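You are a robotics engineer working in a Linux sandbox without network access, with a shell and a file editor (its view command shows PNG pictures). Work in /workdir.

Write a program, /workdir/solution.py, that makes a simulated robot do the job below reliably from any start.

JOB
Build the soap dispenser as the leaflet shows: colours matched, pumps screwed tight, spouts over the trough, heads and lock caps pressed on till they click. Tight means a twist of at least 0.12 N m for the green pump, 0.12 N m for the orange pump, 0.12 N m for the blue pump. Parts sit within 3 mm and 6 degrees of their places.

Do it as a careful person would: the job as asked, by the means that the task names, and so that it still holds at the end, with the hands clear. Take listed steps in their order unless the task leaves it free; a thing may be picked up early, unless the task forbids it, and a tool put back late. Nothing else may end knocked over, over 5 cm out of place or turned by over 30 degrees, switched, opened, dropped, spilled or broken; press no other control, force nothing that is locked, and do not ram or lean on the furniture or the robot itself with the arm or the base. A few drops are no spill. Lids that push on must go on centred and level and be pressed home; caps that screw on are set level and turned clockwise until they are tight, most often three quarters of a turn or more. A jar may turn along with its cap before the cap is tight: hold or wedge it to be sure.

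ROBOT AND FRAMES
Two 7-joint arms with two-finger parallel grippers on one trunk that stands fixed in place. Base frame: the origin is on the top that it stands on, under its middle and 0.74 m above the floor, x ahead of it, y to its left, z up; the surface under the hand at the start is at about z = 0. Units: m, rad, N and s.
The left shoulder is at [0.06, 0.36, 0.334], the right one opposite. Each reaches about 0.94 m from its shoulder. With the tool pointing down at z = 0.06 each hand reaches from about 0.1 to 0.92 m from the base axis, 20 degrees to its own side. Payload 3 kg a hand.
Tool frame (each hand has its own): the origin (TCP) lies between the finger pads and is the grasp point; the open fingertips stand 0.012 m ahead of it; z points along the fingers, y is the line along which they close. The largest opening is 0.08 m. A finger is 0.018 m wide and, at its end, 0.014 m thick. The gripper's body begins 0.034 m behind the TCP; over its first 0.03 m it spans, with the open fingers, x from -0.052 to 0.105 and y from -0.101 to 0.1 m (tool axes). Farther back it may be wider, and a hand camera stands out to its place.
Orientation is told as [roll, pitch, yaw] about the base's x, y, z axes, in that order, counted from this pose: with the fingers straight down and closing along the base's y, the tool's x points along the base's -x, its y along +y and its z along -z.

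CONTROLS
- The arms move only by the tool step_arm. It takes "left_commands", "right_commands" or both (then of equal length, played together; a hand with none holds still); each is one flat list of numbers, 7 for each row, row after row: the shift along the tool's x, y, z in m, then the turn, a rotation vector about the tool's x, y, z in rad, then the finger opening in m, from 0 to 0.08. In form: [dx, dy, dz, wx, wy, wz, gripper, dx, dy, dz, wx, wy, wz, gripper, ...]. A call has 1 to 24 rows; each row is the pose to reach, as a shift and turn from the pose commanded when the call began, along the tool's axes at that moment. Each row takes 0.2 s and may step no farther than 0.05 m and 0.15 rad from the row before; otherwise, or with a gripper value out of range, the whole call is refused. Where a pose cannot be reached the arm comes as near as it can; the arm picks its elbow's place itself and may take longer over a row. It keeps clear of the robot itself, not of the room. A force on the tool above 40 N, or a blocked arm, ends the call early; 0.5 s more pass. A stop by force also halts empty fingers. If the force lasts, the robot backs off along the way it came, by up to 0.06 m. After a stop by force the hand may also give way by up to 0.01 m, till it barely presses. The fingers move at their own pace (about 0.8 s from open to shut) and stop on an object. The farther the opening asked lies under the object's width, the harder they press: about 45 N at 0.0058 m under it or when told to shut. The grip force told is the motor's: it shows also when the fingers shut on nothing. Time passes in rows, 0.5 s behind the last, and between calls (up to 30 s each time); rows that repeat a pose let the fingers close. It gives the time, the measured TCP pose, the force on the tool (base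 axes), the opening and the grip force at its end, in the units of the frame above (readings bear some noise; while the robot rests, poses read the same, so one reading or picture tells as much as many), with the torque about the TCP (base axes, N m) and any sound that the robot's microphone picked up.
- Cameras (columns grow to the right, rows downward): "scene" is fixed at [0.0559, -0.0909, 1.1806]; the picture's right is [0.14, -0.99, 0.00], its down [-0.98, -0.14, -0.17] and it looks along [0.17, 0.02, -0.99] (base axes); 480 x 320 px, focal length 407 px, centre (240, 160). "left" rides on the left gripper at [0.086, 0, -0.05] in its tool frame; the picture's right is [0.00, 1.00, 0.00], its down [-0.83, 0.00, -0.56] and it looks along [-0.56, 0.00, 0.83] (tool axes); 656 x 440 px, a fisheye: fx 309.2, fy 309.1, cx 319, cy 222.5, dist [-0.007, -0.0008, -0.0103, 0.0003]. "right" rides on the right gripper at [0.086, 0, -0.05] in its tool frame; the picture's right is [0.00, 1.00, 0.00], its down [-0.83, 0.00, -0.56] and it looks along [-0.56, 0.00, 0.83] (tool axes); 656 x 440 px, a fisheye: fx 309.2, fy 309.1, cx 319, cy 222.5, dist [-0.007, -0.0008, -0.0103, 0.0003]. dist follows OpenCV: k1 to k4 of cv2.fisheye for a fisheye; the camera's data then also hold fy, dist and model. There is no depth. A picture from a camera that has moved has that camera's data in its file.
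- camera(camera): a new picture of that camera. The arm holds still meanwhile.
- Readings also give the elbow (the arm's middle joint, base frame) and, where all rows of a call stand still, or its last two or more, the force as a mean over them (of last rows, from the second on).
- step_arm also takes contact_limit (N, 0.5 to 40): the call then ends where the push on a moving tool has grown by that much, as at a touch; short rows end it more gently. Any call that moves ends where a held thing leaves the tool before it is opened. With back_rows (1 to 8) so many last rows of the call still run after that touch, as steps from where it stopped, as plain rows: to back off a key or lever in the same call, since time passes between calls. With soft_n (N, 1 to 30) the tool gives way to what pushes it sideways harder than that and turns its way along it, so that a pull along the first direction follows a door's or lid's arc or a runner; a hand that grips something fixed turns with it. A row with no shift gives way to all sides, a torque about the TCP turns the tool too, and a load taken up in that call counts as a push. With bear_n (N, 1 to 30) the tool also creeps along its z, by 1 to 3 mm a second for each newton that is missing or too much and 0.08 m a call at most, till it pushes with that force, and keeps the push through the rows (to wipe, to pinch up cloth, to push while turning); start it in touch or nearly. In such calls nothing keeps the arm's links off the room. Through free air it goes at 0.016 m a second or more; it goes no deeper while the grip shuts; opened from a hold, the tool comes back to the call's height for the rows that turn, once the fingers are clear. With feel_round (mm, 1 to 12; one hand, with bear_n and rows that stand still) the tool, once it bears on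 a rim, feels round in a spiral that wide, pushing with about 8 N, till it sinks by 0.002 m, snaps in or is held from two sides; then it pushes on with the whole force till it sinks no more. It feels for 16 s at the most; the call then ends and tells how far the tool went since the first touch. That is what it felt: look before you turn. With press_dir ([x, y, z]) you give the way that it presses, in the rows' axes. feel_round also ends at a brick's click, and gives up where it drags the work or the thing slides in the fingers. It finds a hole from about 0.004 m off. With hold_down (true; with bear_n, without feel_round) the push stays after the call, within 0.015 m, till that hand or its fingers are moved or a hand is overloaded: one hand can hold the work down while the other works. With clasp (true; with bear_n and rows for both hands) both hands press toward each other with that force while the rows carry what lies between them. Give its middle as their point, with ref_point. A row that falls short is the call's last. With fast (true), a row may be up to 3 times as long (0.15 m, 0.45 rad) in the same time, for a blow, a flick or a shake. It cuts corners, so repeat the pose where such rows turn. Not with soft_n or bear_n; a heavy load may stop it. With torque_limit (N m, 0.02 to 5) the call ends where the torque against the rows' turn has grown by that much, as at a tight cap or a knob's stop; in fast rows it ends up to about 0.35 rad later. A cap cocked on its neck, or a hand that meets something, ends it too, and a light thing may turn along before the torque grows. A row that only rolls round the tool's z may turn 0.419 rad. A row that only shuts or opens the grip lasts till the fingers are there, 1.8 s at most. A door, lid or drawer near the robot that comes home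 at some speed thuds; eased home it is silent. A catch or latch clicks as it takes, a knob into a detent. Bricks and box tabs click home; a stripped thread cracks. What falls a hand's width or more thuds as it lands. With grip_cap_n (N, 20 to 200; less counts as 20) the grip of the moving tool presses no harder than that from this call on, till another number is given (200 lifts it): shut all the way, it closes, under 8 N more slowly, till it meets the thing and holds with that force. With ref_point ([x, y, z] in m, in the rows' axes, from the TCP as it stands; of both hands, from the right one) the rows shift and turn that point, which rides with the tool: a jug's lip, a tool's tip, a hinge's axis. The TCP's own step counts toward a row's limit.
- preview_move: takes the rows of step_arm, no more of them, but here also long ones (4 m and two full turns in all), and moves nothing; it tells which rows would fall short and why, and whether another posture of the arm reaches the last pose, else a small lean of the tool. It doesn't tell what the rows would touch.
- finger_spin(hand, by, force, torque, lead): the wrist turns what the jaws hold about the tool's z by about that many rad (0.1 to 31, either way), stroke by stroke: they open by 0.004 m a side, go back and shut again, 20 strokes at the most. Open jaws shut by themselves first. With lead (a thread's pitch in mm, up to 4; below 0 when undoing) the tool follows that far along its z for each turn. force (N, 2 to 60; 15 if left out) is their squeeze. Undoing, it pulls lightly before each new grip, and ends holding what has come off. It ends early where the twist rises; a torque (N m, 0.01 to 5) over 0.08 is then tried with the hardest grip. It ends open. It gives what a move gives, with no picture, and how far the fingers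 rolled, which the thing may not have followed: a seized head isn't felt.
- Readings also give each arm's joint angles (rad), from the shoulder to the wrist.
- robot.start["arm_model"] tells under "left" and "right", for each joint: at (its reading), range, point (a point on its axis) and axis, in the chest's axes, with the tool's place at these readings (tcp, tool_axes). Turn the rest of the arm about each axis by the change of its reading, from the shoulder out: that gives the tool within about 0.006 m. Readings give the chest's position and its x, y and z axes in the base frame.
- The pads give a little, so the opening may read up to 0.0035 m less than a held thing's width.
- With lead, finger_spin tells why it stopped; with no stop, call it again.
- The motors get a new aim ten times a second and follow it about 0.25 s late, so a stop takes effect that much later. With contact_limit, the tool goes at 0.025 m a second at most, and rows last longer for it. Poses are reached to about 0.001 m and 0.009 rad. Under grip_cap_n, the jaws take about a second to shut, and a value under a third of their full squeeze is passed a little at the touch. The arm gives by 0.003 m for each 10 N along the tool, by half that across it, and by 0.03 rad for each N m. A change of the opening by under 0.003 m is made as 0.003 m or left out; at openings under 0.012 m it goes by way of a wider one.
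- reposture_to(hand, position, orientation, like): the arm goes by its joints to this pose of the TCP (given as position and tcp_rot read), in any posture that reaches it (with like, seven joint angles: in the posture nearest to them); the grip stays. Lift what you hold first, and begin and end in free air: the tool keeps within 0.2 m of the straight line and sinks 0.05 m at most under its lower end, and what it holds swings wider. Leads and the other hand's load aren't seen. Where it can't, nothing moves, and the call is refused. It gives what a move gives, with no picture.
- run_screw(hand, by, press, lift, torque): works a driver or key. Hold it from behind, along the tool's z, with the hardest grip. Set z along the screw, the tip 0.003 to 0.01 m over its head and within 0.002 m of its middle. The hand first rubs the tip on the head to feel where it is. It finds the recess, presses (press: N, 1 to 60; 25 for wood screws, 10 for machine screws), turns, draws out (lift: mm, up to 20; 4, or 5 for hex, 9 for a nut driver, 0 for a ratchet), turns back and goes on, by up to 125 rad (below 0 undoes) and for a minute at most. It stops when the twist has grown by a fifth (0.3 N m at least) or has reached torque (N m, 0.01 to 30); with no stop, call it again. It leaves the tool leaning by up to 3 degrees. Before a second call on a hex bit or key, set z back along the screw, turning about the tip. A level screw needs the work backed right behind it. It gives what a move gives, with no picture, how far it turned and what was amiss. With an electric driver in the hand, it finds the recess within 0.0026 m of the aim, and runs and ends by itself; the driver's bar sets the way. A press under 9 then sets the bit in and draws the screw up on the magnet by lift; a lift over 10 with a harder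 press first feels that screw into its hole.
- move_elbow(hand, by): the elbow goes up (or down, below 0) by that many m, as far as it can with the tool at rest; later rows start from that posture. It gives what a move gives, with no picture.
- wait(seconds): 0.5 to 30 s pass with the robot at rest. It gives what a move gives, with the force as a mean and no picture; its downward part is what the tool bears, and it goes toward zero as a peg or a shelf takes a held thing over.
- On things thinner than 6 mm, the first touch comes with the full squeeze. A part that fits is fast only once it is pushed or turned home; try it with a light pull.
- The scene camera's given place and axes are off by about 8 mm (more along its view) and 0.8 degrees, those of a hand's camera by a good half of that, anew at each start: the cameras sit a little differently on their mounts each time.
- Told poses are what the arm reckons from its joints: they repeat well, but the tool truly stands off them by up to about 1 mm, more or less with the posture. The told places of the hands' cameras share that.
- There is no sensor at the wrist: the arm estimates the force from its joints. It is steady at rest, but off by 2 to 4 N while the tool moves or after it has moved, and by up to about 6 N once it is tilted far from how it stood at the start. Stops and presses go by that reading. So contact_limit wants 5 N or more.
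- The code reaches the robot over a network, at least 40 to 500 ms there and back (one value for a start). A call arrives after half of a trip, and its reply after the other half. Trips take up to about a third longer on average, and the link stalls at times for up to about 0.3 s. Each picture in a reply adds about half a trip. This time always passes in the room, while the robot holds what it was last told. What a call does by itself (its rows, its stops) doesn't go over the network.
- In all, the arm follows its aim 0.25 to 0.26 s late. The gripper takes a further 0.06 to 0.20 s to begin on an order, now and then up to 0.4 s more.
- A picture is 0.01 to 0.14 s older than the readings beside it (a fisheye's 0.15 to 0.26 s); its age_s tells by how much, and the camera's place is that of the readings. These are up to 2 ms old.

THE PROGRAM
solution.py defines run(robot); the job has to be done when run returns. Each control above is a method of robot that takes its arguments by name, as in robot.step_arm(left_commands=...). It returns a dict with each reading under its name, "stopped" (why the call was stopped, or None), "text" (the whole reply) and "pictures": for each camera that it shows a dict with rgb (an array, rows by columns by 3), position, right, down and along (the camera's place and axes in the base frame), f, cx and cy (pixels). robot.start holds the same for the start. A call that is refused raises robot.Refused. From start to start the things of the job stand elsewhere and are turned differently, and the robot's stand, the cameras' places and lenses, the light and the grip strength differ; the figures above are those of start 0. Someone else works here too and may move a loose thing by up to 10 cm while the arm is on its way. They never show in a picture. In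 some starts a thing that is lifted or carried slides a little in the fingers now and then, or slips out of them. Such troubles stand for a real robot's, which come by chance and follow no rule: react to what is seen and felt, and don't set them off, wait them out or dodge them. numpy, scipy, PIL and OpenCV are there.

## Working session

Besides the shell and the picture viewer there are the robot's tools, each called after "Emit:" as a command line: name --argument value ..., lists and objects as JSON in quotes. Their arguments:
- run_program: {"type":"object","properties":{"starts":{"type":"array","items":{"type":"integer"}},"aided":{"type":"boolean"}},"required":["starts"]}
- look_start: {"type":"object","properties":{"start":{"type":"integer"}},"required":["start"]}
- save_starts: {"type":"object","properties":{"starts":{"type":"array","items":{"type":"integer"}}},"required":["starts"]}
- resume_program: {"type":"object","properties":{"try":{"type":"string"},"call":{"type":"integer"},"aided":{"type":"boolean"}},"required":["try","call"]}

Start 0 reads:
clock: 0.0
left_position: [0.6776, 0.1223, 0.285]
left_tcp_rot: [0.0, 0.0, 0.0]
left_contact_force: [0.0, 0.0, 0.0]
left_torque: [0.0, 0.0, 0.0]
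left_gripper_width: 0.08
left_gripper_force: 0.0
left_joint angles: [0.305, 0.386, 0.072, 1.665, -0.03, 1.091, 0.386]
left_elbow: [0.2439, 0.2959, 0.5959]
right_position: [0.4433, -0.4408, 0.3239]
right_tcp_rot: [0.0, 0.0, 0.0]
right_contact_force: [0.0, 0.0, 0.0]
right_torque: [0.0, 0.0, 0.0]
right_gripper_width: 0.08
right_gripper_force: 0.0
right_joint angles: [-0.232, -0.471, 0.023, 2.569, 0.01, 1.042, -0.218]
right_elbow: [-0.0081, -0.342, 0.6528]
chest position: [0.0002, -0.0001, 0.3342]
chest axes: [[1.0, 0.0, 0.0], [0.0, 1.0, 0.0], [0.0, 0.0, 1.0]]
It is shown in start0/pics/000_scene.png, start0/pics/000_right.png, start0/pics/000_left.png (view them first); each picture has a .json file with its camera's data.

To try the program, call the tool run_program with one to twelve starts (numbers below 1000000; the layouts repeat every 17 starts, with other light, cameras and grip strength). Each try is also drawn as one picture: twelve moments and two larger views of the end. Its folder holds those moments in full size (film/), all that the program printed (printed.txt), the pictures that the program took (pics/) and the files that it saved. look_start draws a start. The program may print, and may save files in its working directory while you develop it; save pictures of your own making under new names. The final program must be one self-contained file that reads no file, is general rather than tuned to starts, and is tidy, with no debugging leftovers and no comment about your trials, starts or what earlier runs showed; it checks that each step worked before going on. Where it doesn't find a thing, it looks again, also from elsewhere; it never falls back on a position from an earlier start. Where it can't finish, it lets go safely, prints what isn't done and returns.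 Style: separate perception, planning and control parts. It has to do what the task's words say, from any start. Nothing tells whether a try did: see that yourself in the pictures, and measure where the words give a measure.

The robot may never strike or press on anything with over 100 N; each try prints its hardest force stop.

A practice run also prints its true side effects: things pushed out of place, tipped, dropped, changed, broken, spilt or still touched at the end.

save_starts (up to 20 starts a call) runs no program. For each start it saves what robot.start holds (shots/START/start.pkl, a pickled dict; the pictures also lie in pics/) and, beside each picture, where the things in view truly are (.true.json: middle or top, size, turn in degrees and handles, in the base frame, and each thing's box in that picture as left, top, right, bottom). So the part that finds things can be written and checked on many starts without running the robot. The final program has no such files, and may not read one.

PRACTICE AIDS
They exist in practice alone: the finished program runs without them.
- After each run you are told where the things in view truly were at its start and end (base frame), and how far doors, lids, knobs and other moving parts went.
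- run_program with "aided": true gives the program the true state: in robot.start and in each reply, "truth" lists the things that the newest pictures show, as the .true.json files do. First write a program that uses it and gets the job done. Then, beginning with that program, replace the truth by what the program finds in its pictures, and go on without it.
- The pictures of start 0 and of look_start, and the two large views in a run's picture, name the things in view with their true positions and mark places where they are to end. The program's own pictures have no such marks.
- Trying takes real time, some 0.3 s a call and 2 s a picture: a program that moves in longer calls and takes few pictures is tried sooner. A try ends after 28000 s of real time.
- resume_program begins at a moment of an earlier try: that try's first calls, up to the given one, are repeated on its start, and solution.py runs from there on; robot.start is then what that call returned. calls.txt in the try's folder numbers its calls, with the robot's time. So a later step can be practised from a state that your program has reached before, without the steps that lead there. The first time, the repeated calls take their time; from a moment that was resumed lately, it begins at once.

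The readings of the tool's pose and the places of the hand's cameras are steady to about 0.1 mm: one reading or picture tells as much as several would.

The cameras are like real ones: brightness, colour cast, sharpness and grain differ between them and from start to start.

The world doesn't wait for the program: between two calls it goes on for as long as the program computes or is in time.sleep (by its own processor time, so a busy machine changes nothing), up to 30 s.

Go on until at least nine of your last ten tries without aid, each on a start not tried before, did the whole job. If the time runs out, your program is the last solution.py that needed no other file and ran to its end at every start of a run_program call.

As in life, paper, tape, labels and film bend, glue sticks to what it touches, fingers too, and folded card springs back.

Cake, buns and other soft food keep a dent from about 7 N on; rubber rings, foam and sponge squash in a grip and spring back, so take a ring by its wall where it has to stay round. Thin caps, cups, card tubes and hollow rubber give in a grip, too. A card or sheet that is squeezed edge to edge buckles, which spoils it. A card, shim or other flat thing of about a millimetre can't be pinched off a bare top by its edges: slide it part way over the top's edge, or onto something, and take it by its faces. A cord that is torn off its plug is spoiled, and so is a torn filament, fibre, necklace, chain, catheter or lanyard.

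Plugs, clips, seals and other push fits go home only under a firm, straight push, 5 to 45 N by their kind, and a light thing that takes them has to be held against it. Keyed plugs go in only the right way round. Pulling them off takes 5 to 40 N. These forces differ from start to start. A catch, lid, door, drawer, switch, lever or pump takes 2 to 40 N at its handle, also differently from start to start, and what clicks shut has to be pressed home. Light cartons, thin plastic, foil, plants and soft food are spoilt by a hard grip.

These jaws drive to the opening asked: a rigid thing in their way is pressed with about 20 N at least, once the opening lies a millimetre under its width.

```bash
cd /workdir; ls -laR . | head -50; cat start0/pics/*.json; nproc; free -g; python3 -V
```

```text
.:
total 16
drwxr-xr-x  4 agent agent 4096 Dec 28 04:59 .
drwxr-xr-x 22 root  root  4096 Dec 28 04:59 ..
drwxr-xr-x  2 agent agent 4096 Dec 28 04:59 pics
drwxr-xr-x  3 agent agent 4096 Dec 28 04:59 start0

./pics:
total 8
drwxr-xr-x 2 agent agent 4096 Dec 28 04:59 .
drwxr-xr-x 4 agent agent 4096 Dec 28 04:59 ..

./start0:
total 12
drwxr-xr-x 3 agent agent 4096 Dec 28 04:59 .
drwxr-xr-x 4 agent agent 4096 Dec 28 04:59 ..
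drwxr-xr-x 2 agent agent 4096 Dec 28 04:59 pics

./start0/pics:
total 1056
drwxr-xr-x 2 agent agent   4096 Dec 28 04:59 .
drwxr-xr-x 3 agent agent   4096 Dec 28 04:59 ..
-rw-r--r-- 1 agent agent    268 Jan  1  1970 000_left.json
-rw-r--r-- 1 agent agent 406512 Jan  1  1970 000_left.png
-rw-r--r-- 1 agent agent    273 Jan  1  1970 000_right.json
-rw-r--r-- 1 agent agent 408796 Jan  1  1970 000_right.png
-rw-r--r-- 1 agent agent    199 Jan  1  1970 000_scene.json
-rw-r--r-- 1 agent agent 240932 Jan  1  1970 000_scene.png
{"position": [0.5914, 0.122, 0.334], "right": [-0.002, 1.0, -0.0014], "down": [0.8272, 0.0025, 0.5618], "along": [0.5618, -0.0, -0.8272], "f": 309.2, "cx": 319.0, "cy": 222.5, "fy": 309.1, "dist": [-0.007, -0.0008, -0.0103, 0.0003], "model": "fisheye", "age_s": 0.211}{"position": [0.3573, -0.441, 0.3736], "right": [-0.002, 1.0, -0.0019], "down": [0.8267, 0.0027, 0.5627], "along": [0.5627, -0.0005, -0.8267], "f": 309.2, "cx": 319.0, "cy": 222.5, "fy": 309.1, "dist": [-0.007, -0.0008, -0.0103, 0.0003], "model": "fisheye", "age_s": 0.239}{"position": [0.0559, -0.0909, 1.1806], "right": [0.1392, -0.9903, 0.0], "down": [-0.9756, -0.1371, -0.1716], "along": [0.1699, 0.0239, -0.9852], "f": 407.2, "cx": 240.0, "cy": 160.0, "age_s": 0.093}2
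               total        used        free      shared  buff/cache   available
Mem:               3           0           3           0           0           3
Swap:              0           0           0
Python 3.13.15
```

View /workdir/start0/pics/000_scene.png

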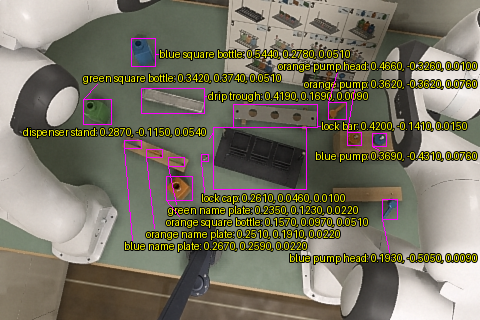

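View /workdir/start0/pics/000_right.png

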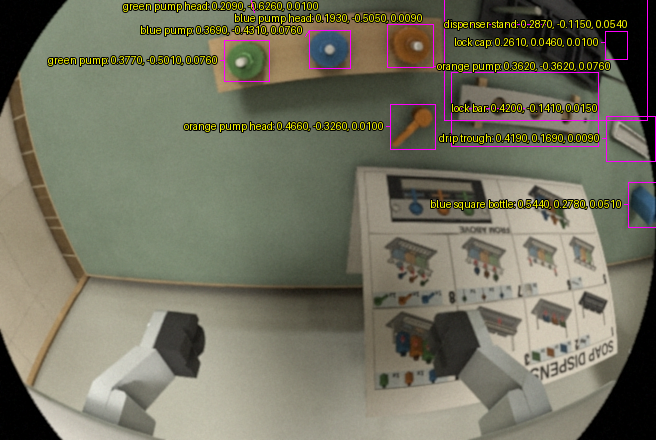

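View /workdir/start0/pics/000_left.png

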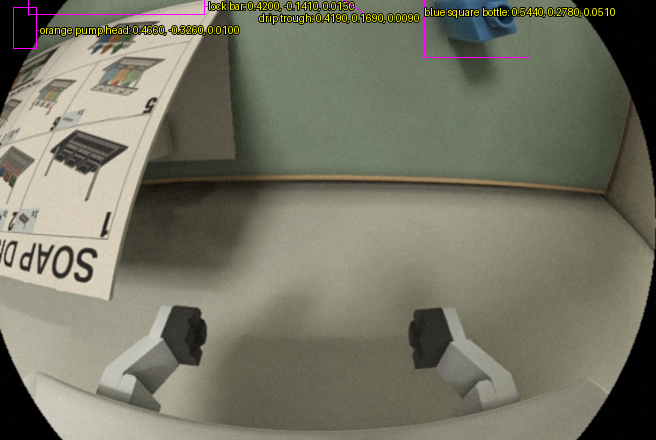

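Emit:
save_starts --starts '[0,1,2,3,4,5,6,7,8,9,10,11,12,13,14,15,16]'

```text
shots/0: start.pkl, pics/000_scene.true.json, pics/000_right.true.json, pics/000_left.true.json
shots/1: start.pkl, pics/000_scene.true.json, pics/000_right.true.json, pics/000_left.true.json
shots/2: start.pkl, pics/000_scene.true.json, pics/000_right.true.json, pics/000_left.true.json
shots/3: start.pkl, pics/000_scene.true.json, pics/000_right.true.json, pics/000_left.true.json
shots/4: start.pkl, pics/000_scene.true.json, pics/000_right.true.json, pics/000_left.true.json
shots/5: start.pkl, pics/000_scene.true.json, pics/000_right.true.json, pics/000_left.true.json
shots/6: start.pkl, pics/000_scene.true.json, pics/000_right.true.json, pics/000_left.true.json
shots/7: start.pkl, pics/000_scene.true.json, pics/000_right.true.json, pics/000_left.true.json
shots/8: start.pkl, pics/000_scene.true.json, pics/000_right.true.json, pics/000_left.true.json
shots/9: start.pkl, pics/000_scene.true.json, pics/000_right.true.json, pics/000_left.true.json
shots/10: start.pkl, pics/000_scene.true.json, pics/000_right.true.json, pics/000_left.true.json
shots/11: start.pkl, pics/000_scene.true.json, pics/000_right.true.json, pics/000_left.true.json
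shots/12: start.pkl, pics/000_scene.true.json, pics/000_right.true.json, pics/000_left.true.json
shots/13: start.pkl, pics/000_scene.true.json, pics/000_right.true.json, pics/000_left.true.json
shots/14: start.pkl, pics/000_scene.true.json, pics/000_right.true.json, pics/000_left.true.json
shots/15: start.pkl, pics/000_scene.true.json, pics/000_right.true.json, pics/000_left.true.json
shots/16: start.pkl, pics/000_scene.true.json, pics/000_right.true.json, pics/000_left.true.json
```

Emit:
look_start --start 1

```text
clock: 0.0
left_position: [0.3471, 0.4805, 0.3143]
left_tcp_rot: [0.002, 0.0, -0.002]
left_contact_force: [0.0, 0.0, 0.0]
left_torque: [0.0, 0.0, 0.0]
left_gripper_width: 0.0802
left_gripper_force: 0.1
left_joint angles: [-0.468, -0.757, 0.068, 2.794, 0.051, 1.105, -0.442]
left_elbow: [-0.0782, 0.284, 0.62]
right_position: [0.4804, 0.0644, 0.3843]
right_tcp_rot: [0.0, 0.0, 0.0]
right_contact_force: [0.0, 0.0, 0.0]
right_torque: [0.0, 0.0, 0.0]
right_gripper_width: 0.0802
right_gripper_force: 0.0
right_joint angles: [0.703, 0.12, 0.093, 1.782, -0.012, 1.241, 0.798]
right_elbow: [0.1461, -0.2769, 0.638]
chest position: [-0.0001, -0.0002, 0.334]
chest axes: [[1.0, -0.0002, 0.0], [0.0002, 1.0, 0.0], [0.0, 0.0, 1.0]]
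head pan, tilt: [0.757, 1.073]
pictures: runs/002_start1/pics/000_scene.png, runs/002_start1/pics/000_right.png, runs/002_start1/pics/000_left.png
```

```bash
cd /workdir; ls shots/0 shots/0/pics; cat shots/0/pics/000_scene.true.json; echo; python3 -c "
import pickle
s=pickle.load(open('shots/0/start.pkl','rb'))
for k,v in s.items():
    if k=='pictures':
        for c,p in v.items(): print(c,{a:(b if a!='rgb' else b.shape) for a,b in p.items()})
    else: print(k,v)
"
```

```text
shots/0:
pics
start.pkl

shots/0/pics:
000_left.json
000_left.png
000_left.true.json
000_right.json
000_right.png
000_right.true.json
000_scene.json
000_scene.png
000_scene.true.json
{"time_s": 0.0, "things": [{"name": "dispenser stand", "centre": [0.287, -0.115, 0.054], "size": [0.252, 0.121, 0.107], "yaw": -98.0, "tilt": 0, "foot_top_z": [0.0, 0.107], "box": [213, 127, 306, 189]}, {"name": "green square bottle", "centre": [0.342, 0.374, 0.051], "size": [0.046, 0.046, 0.102], "yaw": -97.0, "tilt": 0, "foot_top_z": [0.0, 0.102], "box": [83, 99, 111, 124]}, {"name": "green name plate", "centre": [0.235, 0.123, 0.022], "size": [0.044, 0.004, 0.032], "yaw": -103.0, "tilt": 0, "foot_top_z": [0.006, 0.038], "box": [168, 157, 184, 166]}, {"name": "orange square bottle", "centre": [0.157, 0.097, 0.051], "size": [0.046, 0.046, 0.102], "yaw": 57.0, "tilt": 0, "foot_top_z": [0.0, 0.102], "box": [166, 176, 192, 200]}, {"name": "orange name plate", "centre": [0.251, 0.191, 0.022], "size": [0.044, 0.004, 0.032], "yaw": -103.0, "tilt": 0, "foot_top_z": [0.006, 0.038], "box": [146, 149, 162, 157]}, {"name": "blue square bottle", "centre": [0.544, 0.278, 0.051], "size": [0.046, 0.046, 0.102], "yaw": 27.0, "tilt": 0, "foot_top_z": [0.0, 0.102], "box": [131, 38, 155, 66]}, {"name": "blue name plate", "centre":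 [0.267, 0.259, 0.022], "size": [0.044, 0.004, 0.032], "yaw": -103.0, "tilt": 0, "foot_top_z": [0.006, 0.038], "box": [124, 140, 141, 148]}, {"name": "lock bar", "centre": [0.42, -0.141, 0.015], "size": [0.248, 0.046, 0.006], "yaw": -87.0, "tilt": 0, "foot_top_z": [0.012, 0.018], "box": [233, 104, 317, 127]}, {"name": "drip trough", "centre": [0.419, 0.169, 0.009], "size": [0.19, 0.032, 0.017], "yaw": -95.0, "tilt": 0, "foot_top_z": [0.0, 0.017], "box": [141, 88, 204, 113]}, {"name": "green pump", "centre": [0.377, -0.501, 0.076], "size": [0.032, 0.032, 0.103], "yaw": -84.0, "tilt": 0, "foot_top_z": [0.024, 0.127]}, {"name": "green pump head", "centre": [0.209, -0.626, 0.01], "size": [0.023, 0.064, 0.02], "yaw": -15.0, "tilt": 0, "foot_top_z": [0.0, 0.02]}, {"name": "orange pump", "centre": [0.362, -0.362, 0.076], "size": [0.032, 0.032, 0.103], "yaw": -84.0, "tilt": 0, "foot_top_z": [0.024, 0.127], "box": [347, 132, 361, 145]}, {"name": "orange pump head", "centre": [0.466, -0.326, 0.01], "size": [0.023, 0.064, 0.02], "yaw": 48.0, "tilt": 0, "foot_top_z": [0.0, 0.02], "box": [328, 102, 346, 119]}, {"name": "blue pump", "centre": [0.369, -0.431, 0.076], "size": [0.032, 0.032, 0.103], "yaw": -84.0, "tilt": 0, "foot_top_z": [0.024, 0.127], "box": [372, 133, 386, 146]}, {"name": "blue pump head", "centre": [0.193, -0.505, 0.009], "size": [0.023, 0.064, 0.02], "yaw": -110.0, "tilt": 22, "foot_top_z": [-0.013, 0.031], "box": [382, 199, 397, 219]}, {"name": "lock cap", "centre": [0.261, 0.046, 0.01], "size": [0.019, 0.019, 0.019], "yaw": 110.0, "tilt": 0, "foot_top_z": [0.0, 0.019], "box": [201, 154, 208, 161]}]}
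stopped None
text clock: 0.0
left_position: [0.6776, 0.1223, 0.285]
left_tcp_rot: [0.0, 0.0, 0.0]
left_contact_force: [0.0, 0.0, 0.0]
left_torque: [0.0, 0.0, 0.0]
left_gripper_width: 0.08
left_gripper_force: 0.0
left_joint angles: [0.305, 0.386, 0.072, 1.665, -0.03, 1.091, 0.386]
left_elbow: [0.2439, 0.2959, 0.5959]
right_position: [0.4433, -0.4408, 0.3239]
right_tcp_rot: [0.0, 0.0, 0.0]
right_contact_force: [0.0, 0.0, 0.0]
right_torque: [0.0, 0.0, 0.0]
right_gripper_width: 0.08
right_gripper_force: 0.0
right_joint angles: [-0.232, -0.471, 0.023, 2.569, 0.01, 1.042, -0.218]
right_elbow: [-0.0081, -0.342, 0.6528]
chest position: [0.0002, -0.0001, 0.3342]
chest axes: [[1.0, 0.0, 0.0], [0.0, 1.0, 0.0], [0.0, 0.0, 1.0]]
clock 0.0
left_position [0.6776, 0.1223, 0.285]
left_tcp_rot [0.0, 0.0, 0.0]
left_contact_force [0.0, 0.0, 0.0]
left_torque [0.0, 0.0, 0.0]
left_gripper_width 0.08
left_gripper_force 0.0
left_joint angles [0.305, 0.386, 0.072, 1.665, -0.03, 1.091, 0.386]
left_elbow [0.2439, 0.2959, 0.5959]
right_position [0.4433, -0.4408, 0.3239]
right_tcp_rot [0.0, 0.0, 0.0]
right_contact_force [0.0, 0.0, 0.0]
right_torque [0.0, 0.0, 0.0]
right_gripper_width 0.08
right_gripper_force 0.0
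right_joint angles [-0.232, -0.471, 0.023, 2.569, 0.01, 1.042, -0.218]
right_elbow [-0.0081, -0.342, 0.6528]
chest position [0.0002, -0.0001, 0.3342]
chest axes [[1.0, 0.0, 0.0], [0.0, 1.0, 0.0], [0.0, 0.0, 1.0]]
scene {'position': array([ 0.0559, -0.0909,  1.1806]), 'right': array([ 0.1392, -0.9903,  0.    ]), 'down': array([-0.9756, -0.1371, -0.1716]), 'along': array([ 0.1699,  0.0239, -0.9852]), 'f': 407.2, 'cx': 240.0, 'cy': 160.0, 'age_s': 0.093, 'rgb': (320, 480, 3)}
right {'position': array([ 0.3573, -0.441 ,  0.3736]), 'right': array([-0.002 ,  1.    , -0.0019]), 'down': array([0.8267, 0.0027, 0.5627]), 'along': array([ 5.627e-01, -5.000e-04, -8.267e-01]), 'f': 309.2, 'cx': 319.0, 'cy': 222.5, 'fy': 309.1, 'dist': array([-0.007 , -0.0008, -0.0103,  0.0003]), 'model': 'fisheye', 'age_s': 0.239, 'rgb': (440, 656, 3)}
left {'position': array([0.5914, 0.122 , 0.334 ]), 'right': array([-0.002 ,  1.    , -0.0014]), 'down': array([0.8272, 0.0025, 0.5618]), 'along': array([ 0.5618, -0.    , -0.8272]), 'f': 309.2, 'cx': 319.0, 'cy': 222.5, 'fy': 309.1, 'dist': array([-0.007 , -0.0008, -0.0103,  0.0003]), 'model': 'fisheye', 'age_s': 0.211, 'rgb': (440, 656, 3)}
arm_model {'left': {'at': [0.30578, 0.38572, 0.07156, 1.66574, -0.02967, 1.09135, 0.38589], 'range': [[-2.86234, 2.86234], [-1.72788, 1.72788], [-2.86234, 2.86234], [0.10472, 3.03687], [-2.86234, 2.86234], [-0.57596, 3.12414], [-3.64774, 2.07694]], 'point': [[0.06, 0.36, 0.0], [0.06, 0.36, 0.0], [0.1734, 0.3242, 0.2928], [0.2443, 0.2956, 0.2618], [0.5961, 0.1553, 0.1578], [0.5961, 0.1553, 0.1578], [0.6776, 0.1221, 0.0508]], 'axis': [[0.0, 0.0, -1.0], [0.301, 0.9536, 0.0], [-0.3588, 0.1133, -0.9265], [0.3635, 0.9312, -0.0269], [-0.8218, 0.3341, 0.4614], [0.3763, 0.9265, -0.0005], [0.0004, 0.0004, 1.0]], 'slides': [False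, False, False, False, False, False, False], 'tcp': [0.6776, 0.1221, -0.0492], 'tool_axes': [[-1.0, 0.0, 0.0004], [0.0, 1.0, -0.0004], [-0.0004, -0.0004, -1.0]]}, 'right': {'at': [-0.23143, -0.47072, 0.02199, 2.56947, 0.01117, 1.04214, -0.21729], 'range': [[-2.86234, 2.86234], [-1.72788, 1.72788], [-2.86234, 2.86234], [0.10472, 3.03687], [-2.86234, 2.86234], [-0.57596, 3.12414], [-3.64774, 2.07694]], 'point': [[0.06, -0.36, 0.0], [0.06, -0.36, 0.0], [-0.0795, -0.3271, 0.2817], [-0.0075, -0.3422, 0.3191], [0.3571, -0.4219, 0.1969], [0.3571, -0.4219, 0.1969], [0.4431, -0.441, 0.0899]], 'axis': [[0.0, 0.0, 1.0], [0.2294, 0.9733, 0.0], [-0.4414, 0.104, 0.8913], [0.2103, 0.9776, -0.01], [0.8434, -0.1866, -0.5039], [0.2158, 0.9764, -0.0003], [0.0005, -0.0004, -1.0]], 'slides': [False, False, False, False, False, False, False], 'tcp': [0.4432, -0.441, -0.0101], 'tool_axes': [[-1.0, 0.0001, -0.0005], [0.0001, 1.0, -0.0004], [0.0005, -0.0004, -1.0]]}}
```

```bash
cd /workdir; python3 -c "
from PIL import Image
ims=[Image.open(f'shots/{i}/pics/000_scene.png') for i in range(17)]
W=Image.new('RGB',(480*3,320*3))
for i in range(9): W.paste(ims[i],((i%3)*480,(i//3)*320))
W.save('pics/m1.png')
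W=Image.new('RGB',(480*3,320*3))
for i in range(8): W.paste(ims[i+9],((i%3)*480,(i//3)*320))
W.save('pics/m2.png')
"
```

```text
(no output)
```

View /workdir/pics/m1.png

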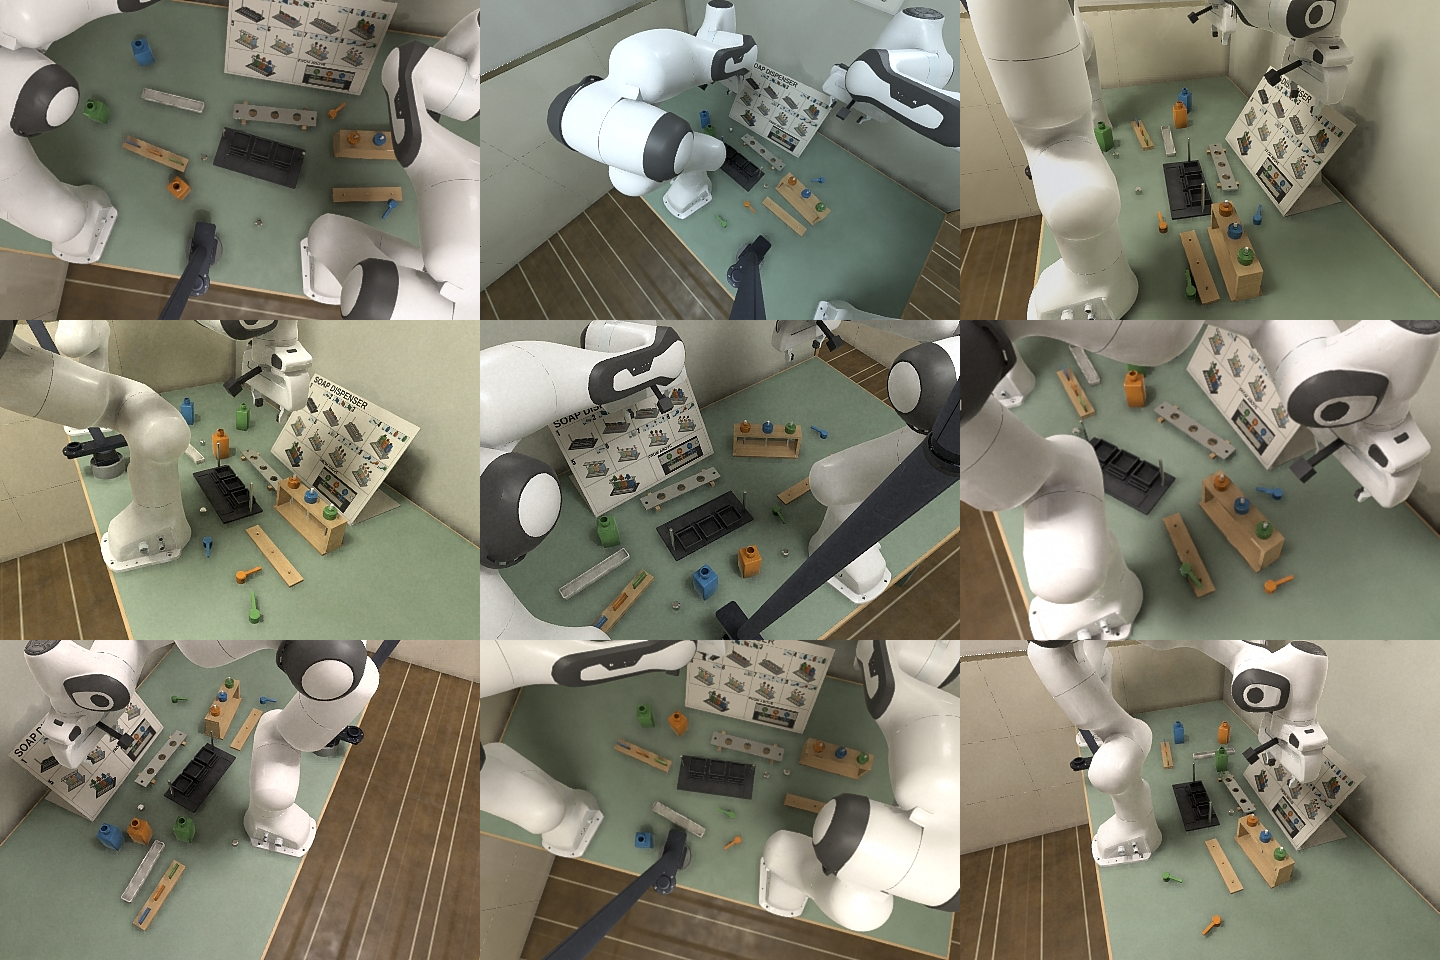

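View /workdir/pics/m2.png

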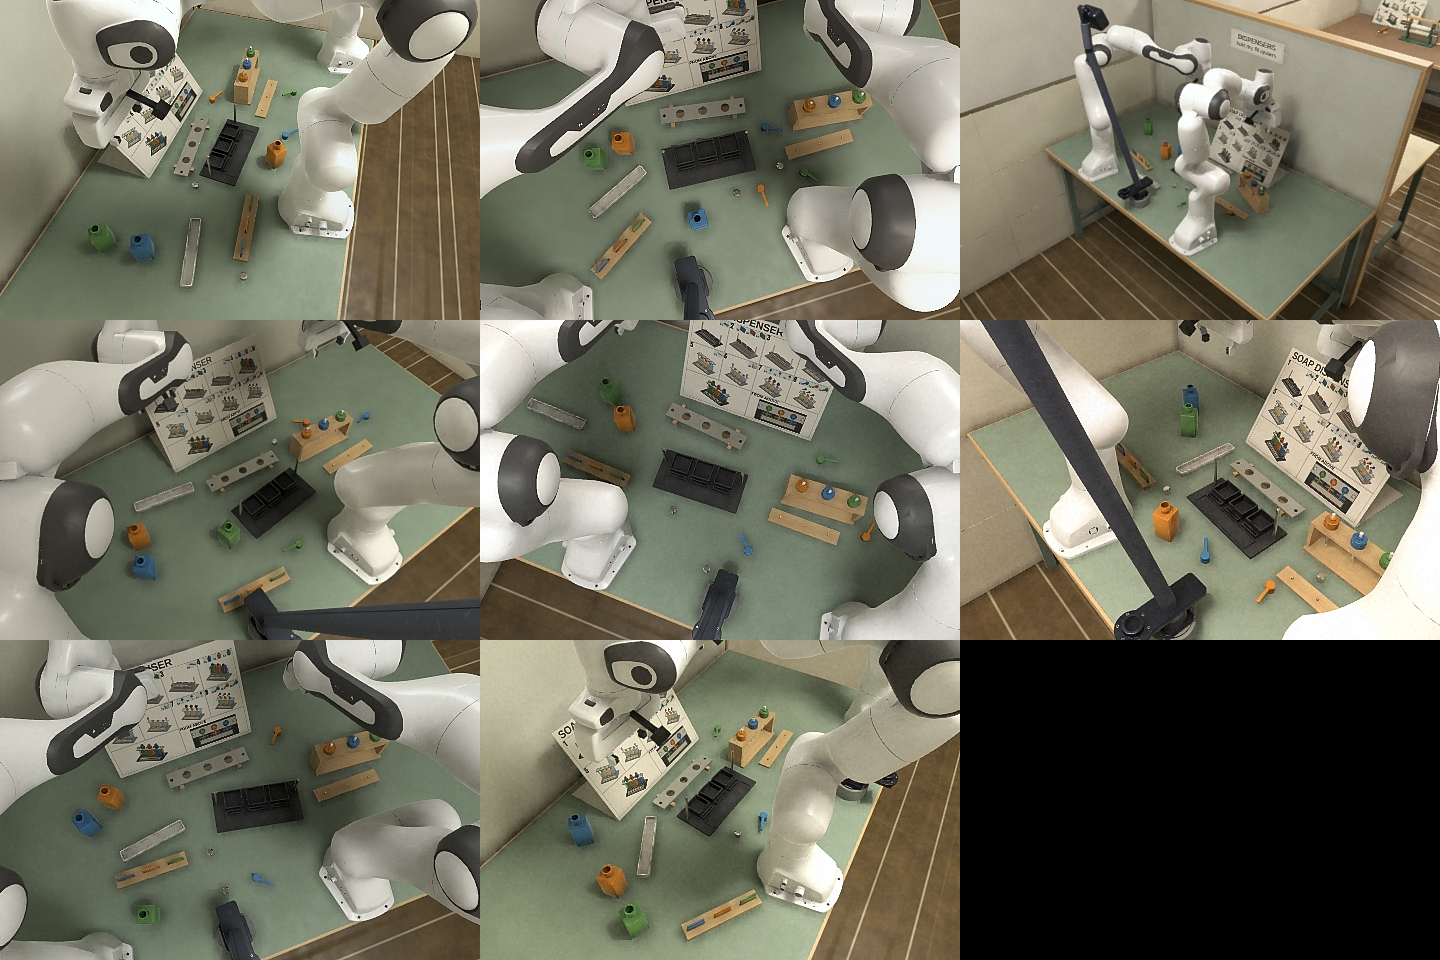

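```bash
cd /workdir; cat > tr.py <<'E'
import json,glob,pickle,numpy as np
def truth(i):
    d={}
    for f in glob.glob(f'shots/{i}/pics/*.true.json'):
        for t in json.load(open(f))['things']:
            k=t['name']
            if k=='lock cap': k+=str(t['centre'][:2])
            d[k]=t
    return d
if __name__=='__main__':
  for i in range(17):
    d=truth(i)
    s=pickle.load(open(f'shots/{i}/start.pkl','rb'))
    print(i,'L',s['left_position'],'R',s['right_position'],'cam',s['pictures']['scene']['position'].round(2))
    def sh(k): 
        return k.replace('square bottle','B').replace('name plate','N').replace('pump head','H').replace('pump','P').replace('green ','g').replace('orange ','o').replace('blue ','b').replace('dispenser ','').replace('drip ','').replace('lock ','')[:6].split('[')[0]
    print('   ',' '.join(f"{sh(k)}({int(t['centre'][0]*100)},{int(t['centre'][1]*100)},{int(t['yaw'])}{'' if not t['tilt'] else ' T%d'%t['tilt']})" for k,t in sorted(d.items(),key=lambda kv:sh(kv[0])[::-1]) if sh(k) not in('gN','bN','gP','oP')))
E
python3 tr.py
```

```text
0 L [0.6776, 0.1223, 0.285] R [0.4433, -0.4408, 0.3239] cam [ 0.06 -0.09  1.18]
    bB(54,27,27) gB(34,37,-97) oB(15,9,57) bH(19,-50,-110 T22) gH(20,-62,-15) oH(46,-32,48) oN(25,19,-103) bP(36,-43,-84) stand(28,-11,-98) trough(41,16,-95) cap(26,4,110) bar(42,-14,-87)
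1 L [0.3471, 0.4805, 0.3143] R [0.4804, 0.0644, 0.3843] cam [-0.11  0.05  0.89]
    bB(33,57,-34) gB(28,49,-82) oB(6,61,82) bH(45,-1,-132) gH(2,17,179) oH(15,12,-7) oN(15,57,-88) bP(31,0,-97) stand(26,30,-90) trough(22,61,94) cap(39,45,-175) bar(40,25,-94)
2 L [0.5272, 0.2617, 0.3424] R [0.5754, -0.2059, 0.3165] cam [ 0.14 -0.8   0.64]
    bB(44,41,47) gB(9,21,135) oB(39,29,-91) bH(47,-24,147) gH(23,-39,174) oH(21,-20,-178) oN(23,26,-85) bP(35,-35,-94) stand(31,-7,-96) trough(31,19,-95) cap(12,14,-175) bar(45,-1,-98)
3 L [0.4828, -0.0469, 0.3846] R [0.3196, -0.4242, 0.3272] cam [-0.08 -0.99  0.65]
    bB(35,20,-36) gB(53,5,-139) oB(36,-9,174) bH(13,-46,-23) gH(15,-65,154) oH(18,-57,87) oN(11,-7,-93) bP(41,-50,-88) stand(28,-27,-93) trough(27,0,-86) cap(33,1,163) bar(44,-24,-93)
4 L [0.4801, -0.0712, 0.3626] R [0.4181, -0.4921, 0.3836] cam [-0.23  0.22  1.01]
    bB(17,-1,-176) gB(44,12,-21) oB(15,-13,-18) bH(41,-63,106) gH(23,-30,-102) oH(28,-59,100) oN(25,18,-71) bP(46,-44,-128) stand(33,-12,87) trough(36,19,-86) cap(13,-24,-62) bar(47,-12,-95)
5 L [0.4824, 0.0531, 0.3688] R [0.4646, -0.4851, 0.3091] cam [ 0.07 -0.74  0.87]
    bB(51,24,176) gB(39,21,84) oB(34,11,59) bH(48,-31,-133) gH(22,-41,7) oH(37,-51,82) oN(21,22,-91) bP(37,-35,-84) stand(20,-8,-61) trough(27,33,-92) cap(16,8,-108) bar(42,-5,-72)
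6 L [0.4505, 0.4986, 0.3252] R [0.5582, 0.0412, 0.3598] cam [-0.06  0.81  0.98]
    bB(44,62,-174) gB(26,50,-171) oB(37,57,98) bH(25,-10,-76) gH(56,3,-71) oN(23,69,-93) bP(37,3,-83) stand(32,30,-96) trough(31,65,-88) cap(43,49,-122) cap(11,46,32) bar(47,29,-93)
7 L [0.4806, 0.0633, 0.3731] R [0.5459, -0.4304, 0.3487] cam [ 0.   -0.15  1.13]
    bB(2,10,-167) gB(42,22,-165) oB(42,10,-32) bH(26,-59,-145) gH(17,-12,173) oH(8,-16,-132) oN(29,20,-100) bP(43,-42,-91) stand(28,-5,-83) trough(11,2,75) cap(36,-28,172) bar(41,-13,-90)
8 L [0.5999, -0.0005, 0.3852] R [0.4106, -0.554, 0.3227] cam [ 0.01 -1.04  0.77]
    bB(36,18,-99) gB(46,-9,82) oB(56,10,46) bH(10,-22,-156) gH(11,-55,47) oH(16,-72,-65) oN(27,8,-101) bP(39,-56,-85) stand(28,-26,-96) trough(48,1,174) cap(39,-35,-69) bar(45,-26,-91)
9 L [0.4614, 0.4886, 0.3862] R [0.557, 0.0559, 0.3461] cam [0.11 0.86 0.91]
    bB(44,62,27) gB(55,63,45) oB(17,22,139) bH(15,9,-49) gH(19,-9,134) oH(45,0,-28) oN(19,47,-84) bP(36,-9,-85) stand(32,22,-93) trough(32,58,103) cap(16,61,133) bar(45,24,-86)
10 L [0.4834, -0.0414, 0.3897] R [0.4559, -0.4933, 0.298] cam [ 0.09 -0.09  1.09]
    bB(15,-5,-91) gB(39,17,-15) oB(42,8,73) bH(35,-33,-31) gH(19,-39,-51) oH(17,-24,-87) oN(15,16,-57) bP(35,-49,-96) stand(31,-13,-93) trough(29,13,-64) cap(24,-32,-107) bar(46,-15,-98)
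11 L [0.4819, 0.0551, 0.3916] R [0.5228, -0.2934, 0.3358] cam [-0.97 -1.35  1.41]
    bB(42,13,-164) gB(43,45,-146) oB(34,18,-162) bH(19,-26,10) gH(12,-16,-82) oH(23,-36,-137 T24) oN(21,25,-100) bP(40,-37,-113) stand(33,-4,-90) trough(12,10,90) cap(19,-3,-126) bar(45,-5,-87)
12 L [0.558, -0.0462, 0.3261] R [0.4154, -0.4805, 0.3876] cam [-0.09  0.14  0.99]
    bB(30,18,-36) gB(25,-5,15) oB(39,16,-103) bH(36,-70,-172) gH(12,-19,173) oH(47,-51,141) oN(9,-2,-99) bP(37,-50,-94) stand(28,-23,-85) trough(48,3,-101) cap(46,-38,-127) bar(42,-22,-95)
13 L [0.4768, 0.4732, 0.3439] R [0.632, -0.0141, 0.2903] cam [-0.02 -0.    1.14]
    gB(44,51,83) oB(38,43,113) bH(16,-1,135) gH(48,-15,10) oH(32,-32,78) oN(22,46,-92) bP(35,-17,-87) stand(29,16,-88) trough(33,64,88) cap(18,20,-41) cap(6,6,171) bar(45,21,-96)
14 L [0.4469, 0.3699, 0.3396] R [0.4853, 0.0019, 0.3769] cam [-0.24 -0.38  0.83]
    bB(51,56,-119) gB(44,48,-52) oB(14,20,110) bH(17,10,138) gH(48,-18,-179) oH(20,-6,-78) oN(21,46,-96) bP(39,-14,-90) stand(30,14,-93) trough(39,35,-5) cap(32,-12,110) bar(43,15,-94)
15 L [0.5542, 0.0792, 0.2884] R [0.4349, -0.3775, 0.3364] cam [ 0.01 -0.02  1.08]
    bB(41,28,-70) gB(12,19,162) oB(46,20,-127) bH(9,-11,-46) oH(49,-31,-134) oN(23,16,-91) bP(36,-48,-94) stand(30,-17,-101) trough(31,13,99) cap(22,0,-63) cap(11,-1,-137) bar(46,-8,-89)
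16 L [0.4149, 0.4684, 0.3566] R [0.5343, 0.0579, 0.3328] cam [-0.03  0.86  0.87]
    bB(57,56,-42) gB(29,68,65) oB(40,63,99) bH(17,26,-160) gH(49,0,-157) oH(15,12,-25) oN(13,55,-122) bP(35,-1,-94) stand(33,25,-95) trough(41,49,-59) cap(11,21,2) bar(45,24,-93)
```

```bash
mkdir -p /workdir/dev && cd /workdir && cat > dev/base.py <<'E'
import numpy as np, cv2, pickle, time
from scipy.spatial.transform import Rotation as Rot
R0=np.diag([-1.,1.,-1.])
def rpy2R(r): return Rot.from_euler('xyz',r).as_matrix()@R0
def R2rpy(R): return Rot.from_matrix(R@R0).as_euler('xyz')
class Ctl:
    def __init__(s,robot):
        s.r=robot; s.last=robot.start; s.cmd={}; s.g={}
        for h in('left','right'):
            s.sync(h); s.g[h]=min(0.08,s.last[h+'_gripper_width'])
        s.n=0
    def pose(s,h): return np.array(s.last[h+'_position']),rpy2R(s.last[h+'_tcp_rot'])
    def sync(s,h): s.cmd[h]=s.pose(h)
    def upd(s,rep):
        s.last={**s.last,**rep}; return rep
    def go(s,h,p,R=None,g=None,step=0.04,turn=0.14,**kw):
        p=np.array(p,float)
        if g is not None: s.g[h]=g
        while True:
            p0,Ra=s.cmd[h]
            Rb=Ra if R is None else R
            d=Ra.T@(p-p0); w=Rot.from_matrix(Ra.T@Rb).as_rotvec()
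            n=max(1,int(np.ceil(max(np.linalg.norm(d)/step,np.linalg.norm(w)/turn))))
            m=min(n,24); rows=[]
            for i in range(1,m+1): rows+=[*(d*i/n),*(w*i/n),s.g[h]]
            rep=s.upd(s.r.step_arm(**{h+'_commands':[float(x) for x in rows]},**kw))
            if rep['stopped']:
                print('stopped',rep['stopped']); s.sync(h); return rep
            s.cmd[h]=(p0+Ra@d*m/n,Ra@Rot.from_rotvec(w*m/n).as_matrix())
            if m==n: return rep
    def pic(s,h,name=None):
        rep=s.r.camera(camera=h); p=rep['pictures'][h]
        if name:
            pickle.dump({'pic':p,'pose':s.pose(h) if h!='scene' else None,'truth':rep.get('truth')},open(name+'.pkl','wb'))
        return p
E
cat > dev/e1.py <<'E'
def run(robot):
    c=Ctl(robot)
    print(robot.start.keys())
    c.go('left',[0.45,0.4,0.35])
    h='right'
    rep=c.go(h,[0.40,-0.15,0.33]); print(rep['text']); print(rep.keys(), rep['pictures'].keys())
    c.pic(h,'a0')
    R=rpy2R([0,-0.45,0])
    k=0
    for (x,z) in[(0.52,0.27),(0.46,0.18)]:
      for y in(-0.24,-0.13,-0.02):
        rep=c.go(h,[x,y,z],R); print(rep['right_position'],rep['right_tcp_rot'],rep['clock'])
        c.pic(h,f'l{k}');k+=1
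    c.go(h,[0.35,-0.15,0.33],rpy2R([0,0,0]))
E
cat dev/base.py dev/e1.py > solution.py; cat shots/0/pics/000_right.true.json | python3 -c "
import json,sys
print([t['name'] for t in json.load(sys.stdin)['things']])"
```

```text
['dispenser stand', 'green square bottle', 'green name plate', 'orange square bottle', 'orange name plate', 'blue square bottle', 'blue name plate', 'lock bar', 'drip trough', 'green pump', 'green pump head', 'orange pump', 'orange pump head', 'blue pump', 'blue pump head', 'lock cap']
```

Emit:
run_program --starts '[0]' --aided true

```text
start 0: the program ran to its end; ended at 17 s after 16 calls; force stops 0; side effects: none; picture: runs/003_start0/film.png
truly, at the start (base frame, m): dispenser stand middle [0.287, -0.115, 0.054], turned -98.0 degrees; green square bottle middle [0.342, 0.374, 0.051], turned -97.0 degrees; green name plate middle [0.235, 0.123, 0.022], turned -103.0 degrees; orange square bottle middle [0.157, 0.097, 0.051], turned 57.0 degrees; orange name plate middle [0.251, 0.191, 0.022], turned -103.0 degrees; blue square bottle middle [0.544, 0.278, 0.051], turned 27.0 degrees; blue name plate middle [0.267, 0.259, 0.022], turned -103.0 degrees; lock bar middle [0.42, -0.141, 0.015], turned -87.0 degrees; drip trough middle [0.419, 0.169, 0.009], turned -95.0 degrees; green pump middle [0.377, -0.501, 0.076], turned -84.0 degrees; green pump head middle [0.209, -0.626, 0.01], turned -15.0 degrees; orange pump middle [0.362, -0.362, 0.076], turned -84.0 degrees; orange pump head middle [0.466, -0.326, 0.01], turned 48.0 degrees; blue pump middle [0.369, -0.431, 0.076], turned -84.0 degrees; blue pump head middle [0.193, -0.505, 0.009], turned -110.0 degrees; lock cap middle [0.261, 0.046, 0.01],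 turned 110.0 degrees
truly, at the end (base frame, m): dispenser stand middle [0.287, -0.115, 0.054], turned -98.0 degrees; green square bottle middle [0.342, 0.374, 0.051], turned -97.0 degrees; green name plate middle [0.235, 0.123, 0.022], turned -103.0 degrees; orange square bottle middle [0.157, 0.097, 0.051], turned 57.0 degrees; orange name plate middle [0.251, 0.191, 0.022], turned -103.0 degrees; blue square bottle middle [0.544, 0.278, 0.051], turned 27.0 degrees; blue name plate middle [0.267, 0.259, 0.022], turned -103.0 degrees; lock bar middle [0.42, -0.141, 0.015], turned -87.0 degrees; drip trough middle [0.419, 0.169, 0.009], turned -95.0 degrees; green pump middle [0.377, -0.501, 0.076], turned -84.0 degrees; green pump head middle [0.209, -0.626, 0.01], turned -15.0 degrees; orange pump middle [0.362, -0.362, 0.076], turned -84.0 degrees; orange pump head middle [0.466, -0.326, 0.01], turned 48.0 degrees; blue pump middle [0.369, -0.431, 0.076], turned -84.0 degrees; blue pump head middle [0.193, -0.505, 0.009], turned -110.0 degrees; lock cap middle [0.261, 0.046, 0.01], turned 110.0 degrees
dict_keys(['stopped', 'text', 'clock', 'left_position', 'left_tcp_rot', 'left_contact_force', 'left_torque', 'left_gripper_width', 'left_gripper_force', 'left_joint angles', 'left_elbow', 'right_position', 'right_tcp_rot', 'right_contact_force', 'right_torque', 'right_gripper_width', 'right_gripper_force', 'right_joint angles', 'right_elbow', 'chest position', 'chest axes', 'truth', 'pictures', 'arm_model'])
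clock: 5.0
left_position: [0.4497, 0.3998, 0.3495]
left_tcp_rot: [0.0, 0.0, 0.0]
left_contact_force: [0.4, 0.2, 0.7]
left_torque: [-0.17, 0.04, -0.04]
left_gripper_width: 0.08
left_gripper_force: 0.0
left_joint angles: [0.058, -0.499, -0.145, 2.52, -0.077, 1.119, -0.037]
left_elbow: [-0.019, 0.377, 0.651]
right_position: [0.3995, -0.1503, 0.3295]
right_tcp_rot: [-0.002, 0.0, 0.0]
right_contact_force: [1.8, -2.3, 0.7]
right_torque: [0.25, 0.17, 0.0]
right_gripper_width: 0.08
right_gripper_force: 0.1
right_joint angles: [0.065, -0.503, 0.456, 2.532, 0.241, 1.08, 0.354]
right_elbow: [-0.0289, -0.3291, 0.6469]
right joints allow a turn about the tool's z of: [2.269, -5.061]
chest position: [0.0002, -0.0001, 0.3342]
chest axes: [[1.0, 0.0001, 0.0], [-0.0001, 1.0, 0.0], [0.0, 0.0, 1.0]]
dict_keys(['stopped', 'text', 'clock', 'left_position', 'left_tcp_rot', 'left_contact_force', 'left_torque', 'left_gripper_width', 'left_gripper_force', 'left_joint angles', 'left_elbow', 'right_position', 'right_tcp_rot', 'right_contact_force', 'right_torque', 'right_gripper_width', 'right_gripper_force', 'right_joint angles', 'right_elbow', "right joints allow a turn about the tool's z of", 'chest position', 'chest axes', 'truth', 'pictures']) dict_keys([])
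[0.5197, -0.2397, 0.2704] [-0.003, -0.45, 0.0] 6.7
[0.5204, -0.1296, 0.2704] [-0.002, -0.45, -0.002] 8.1
[0.5199, -0.0205, 0.2698] [-0.002, -0.45, 0.0] 9.5
[0.4595, -0.2405, 0.1791] [0.003, -0.45, 0.002] 11.7
[0.4603, -0.13, 0.1803] [-0.002, -0.451, -0.002] 13.1
[0.4598, -0.0197, 0.1795] [-0.002, -0.448, -0.002] 14.4
```

```bash
cd /workdir; ls runs/003_start0 runs/003_start0/pics; cat runs/003_start0/calls.txt | head -5; python3 -c "
import cv2,pickle,numpy as np
ims=[pickle.load(open(f'runs/003_start0/l{i}.pkl','rb'))['pic']['rgb'][::-1,::-1] for i in range(6)]
W=np.vstack([np.hstack(ims[2::-1]),np.hstack(ims[:2:-1])])
cv2.imwrite('pics/a.png',W[...,::-1])"
```

```text
runs/003_start0:
a0.pkl
calls.txt
film
film.png
l0.pkl
l1.pkl
l2.pkl
l3.pkl
l4.pkl
l5.pkl
pics
printed.txt
solution.py

runs/003_start0/pics:
000_left.json
000_left.png
000_right.json
000_right.png
000_scene.json
000_scene.png
003_right.json
003_right.png
006_right.json
006_right.png
008_right.json
008_right.png
010_right.json
010_right.png
013_right.json
013_right.png
015_right.json
015_right.png
017_right.json
017_right.png
1 2.6 s step_arm
2 5.0 s step_arm
3 5.1 s camera
4 6.7 s step_arm
5 6.8 s camera
```

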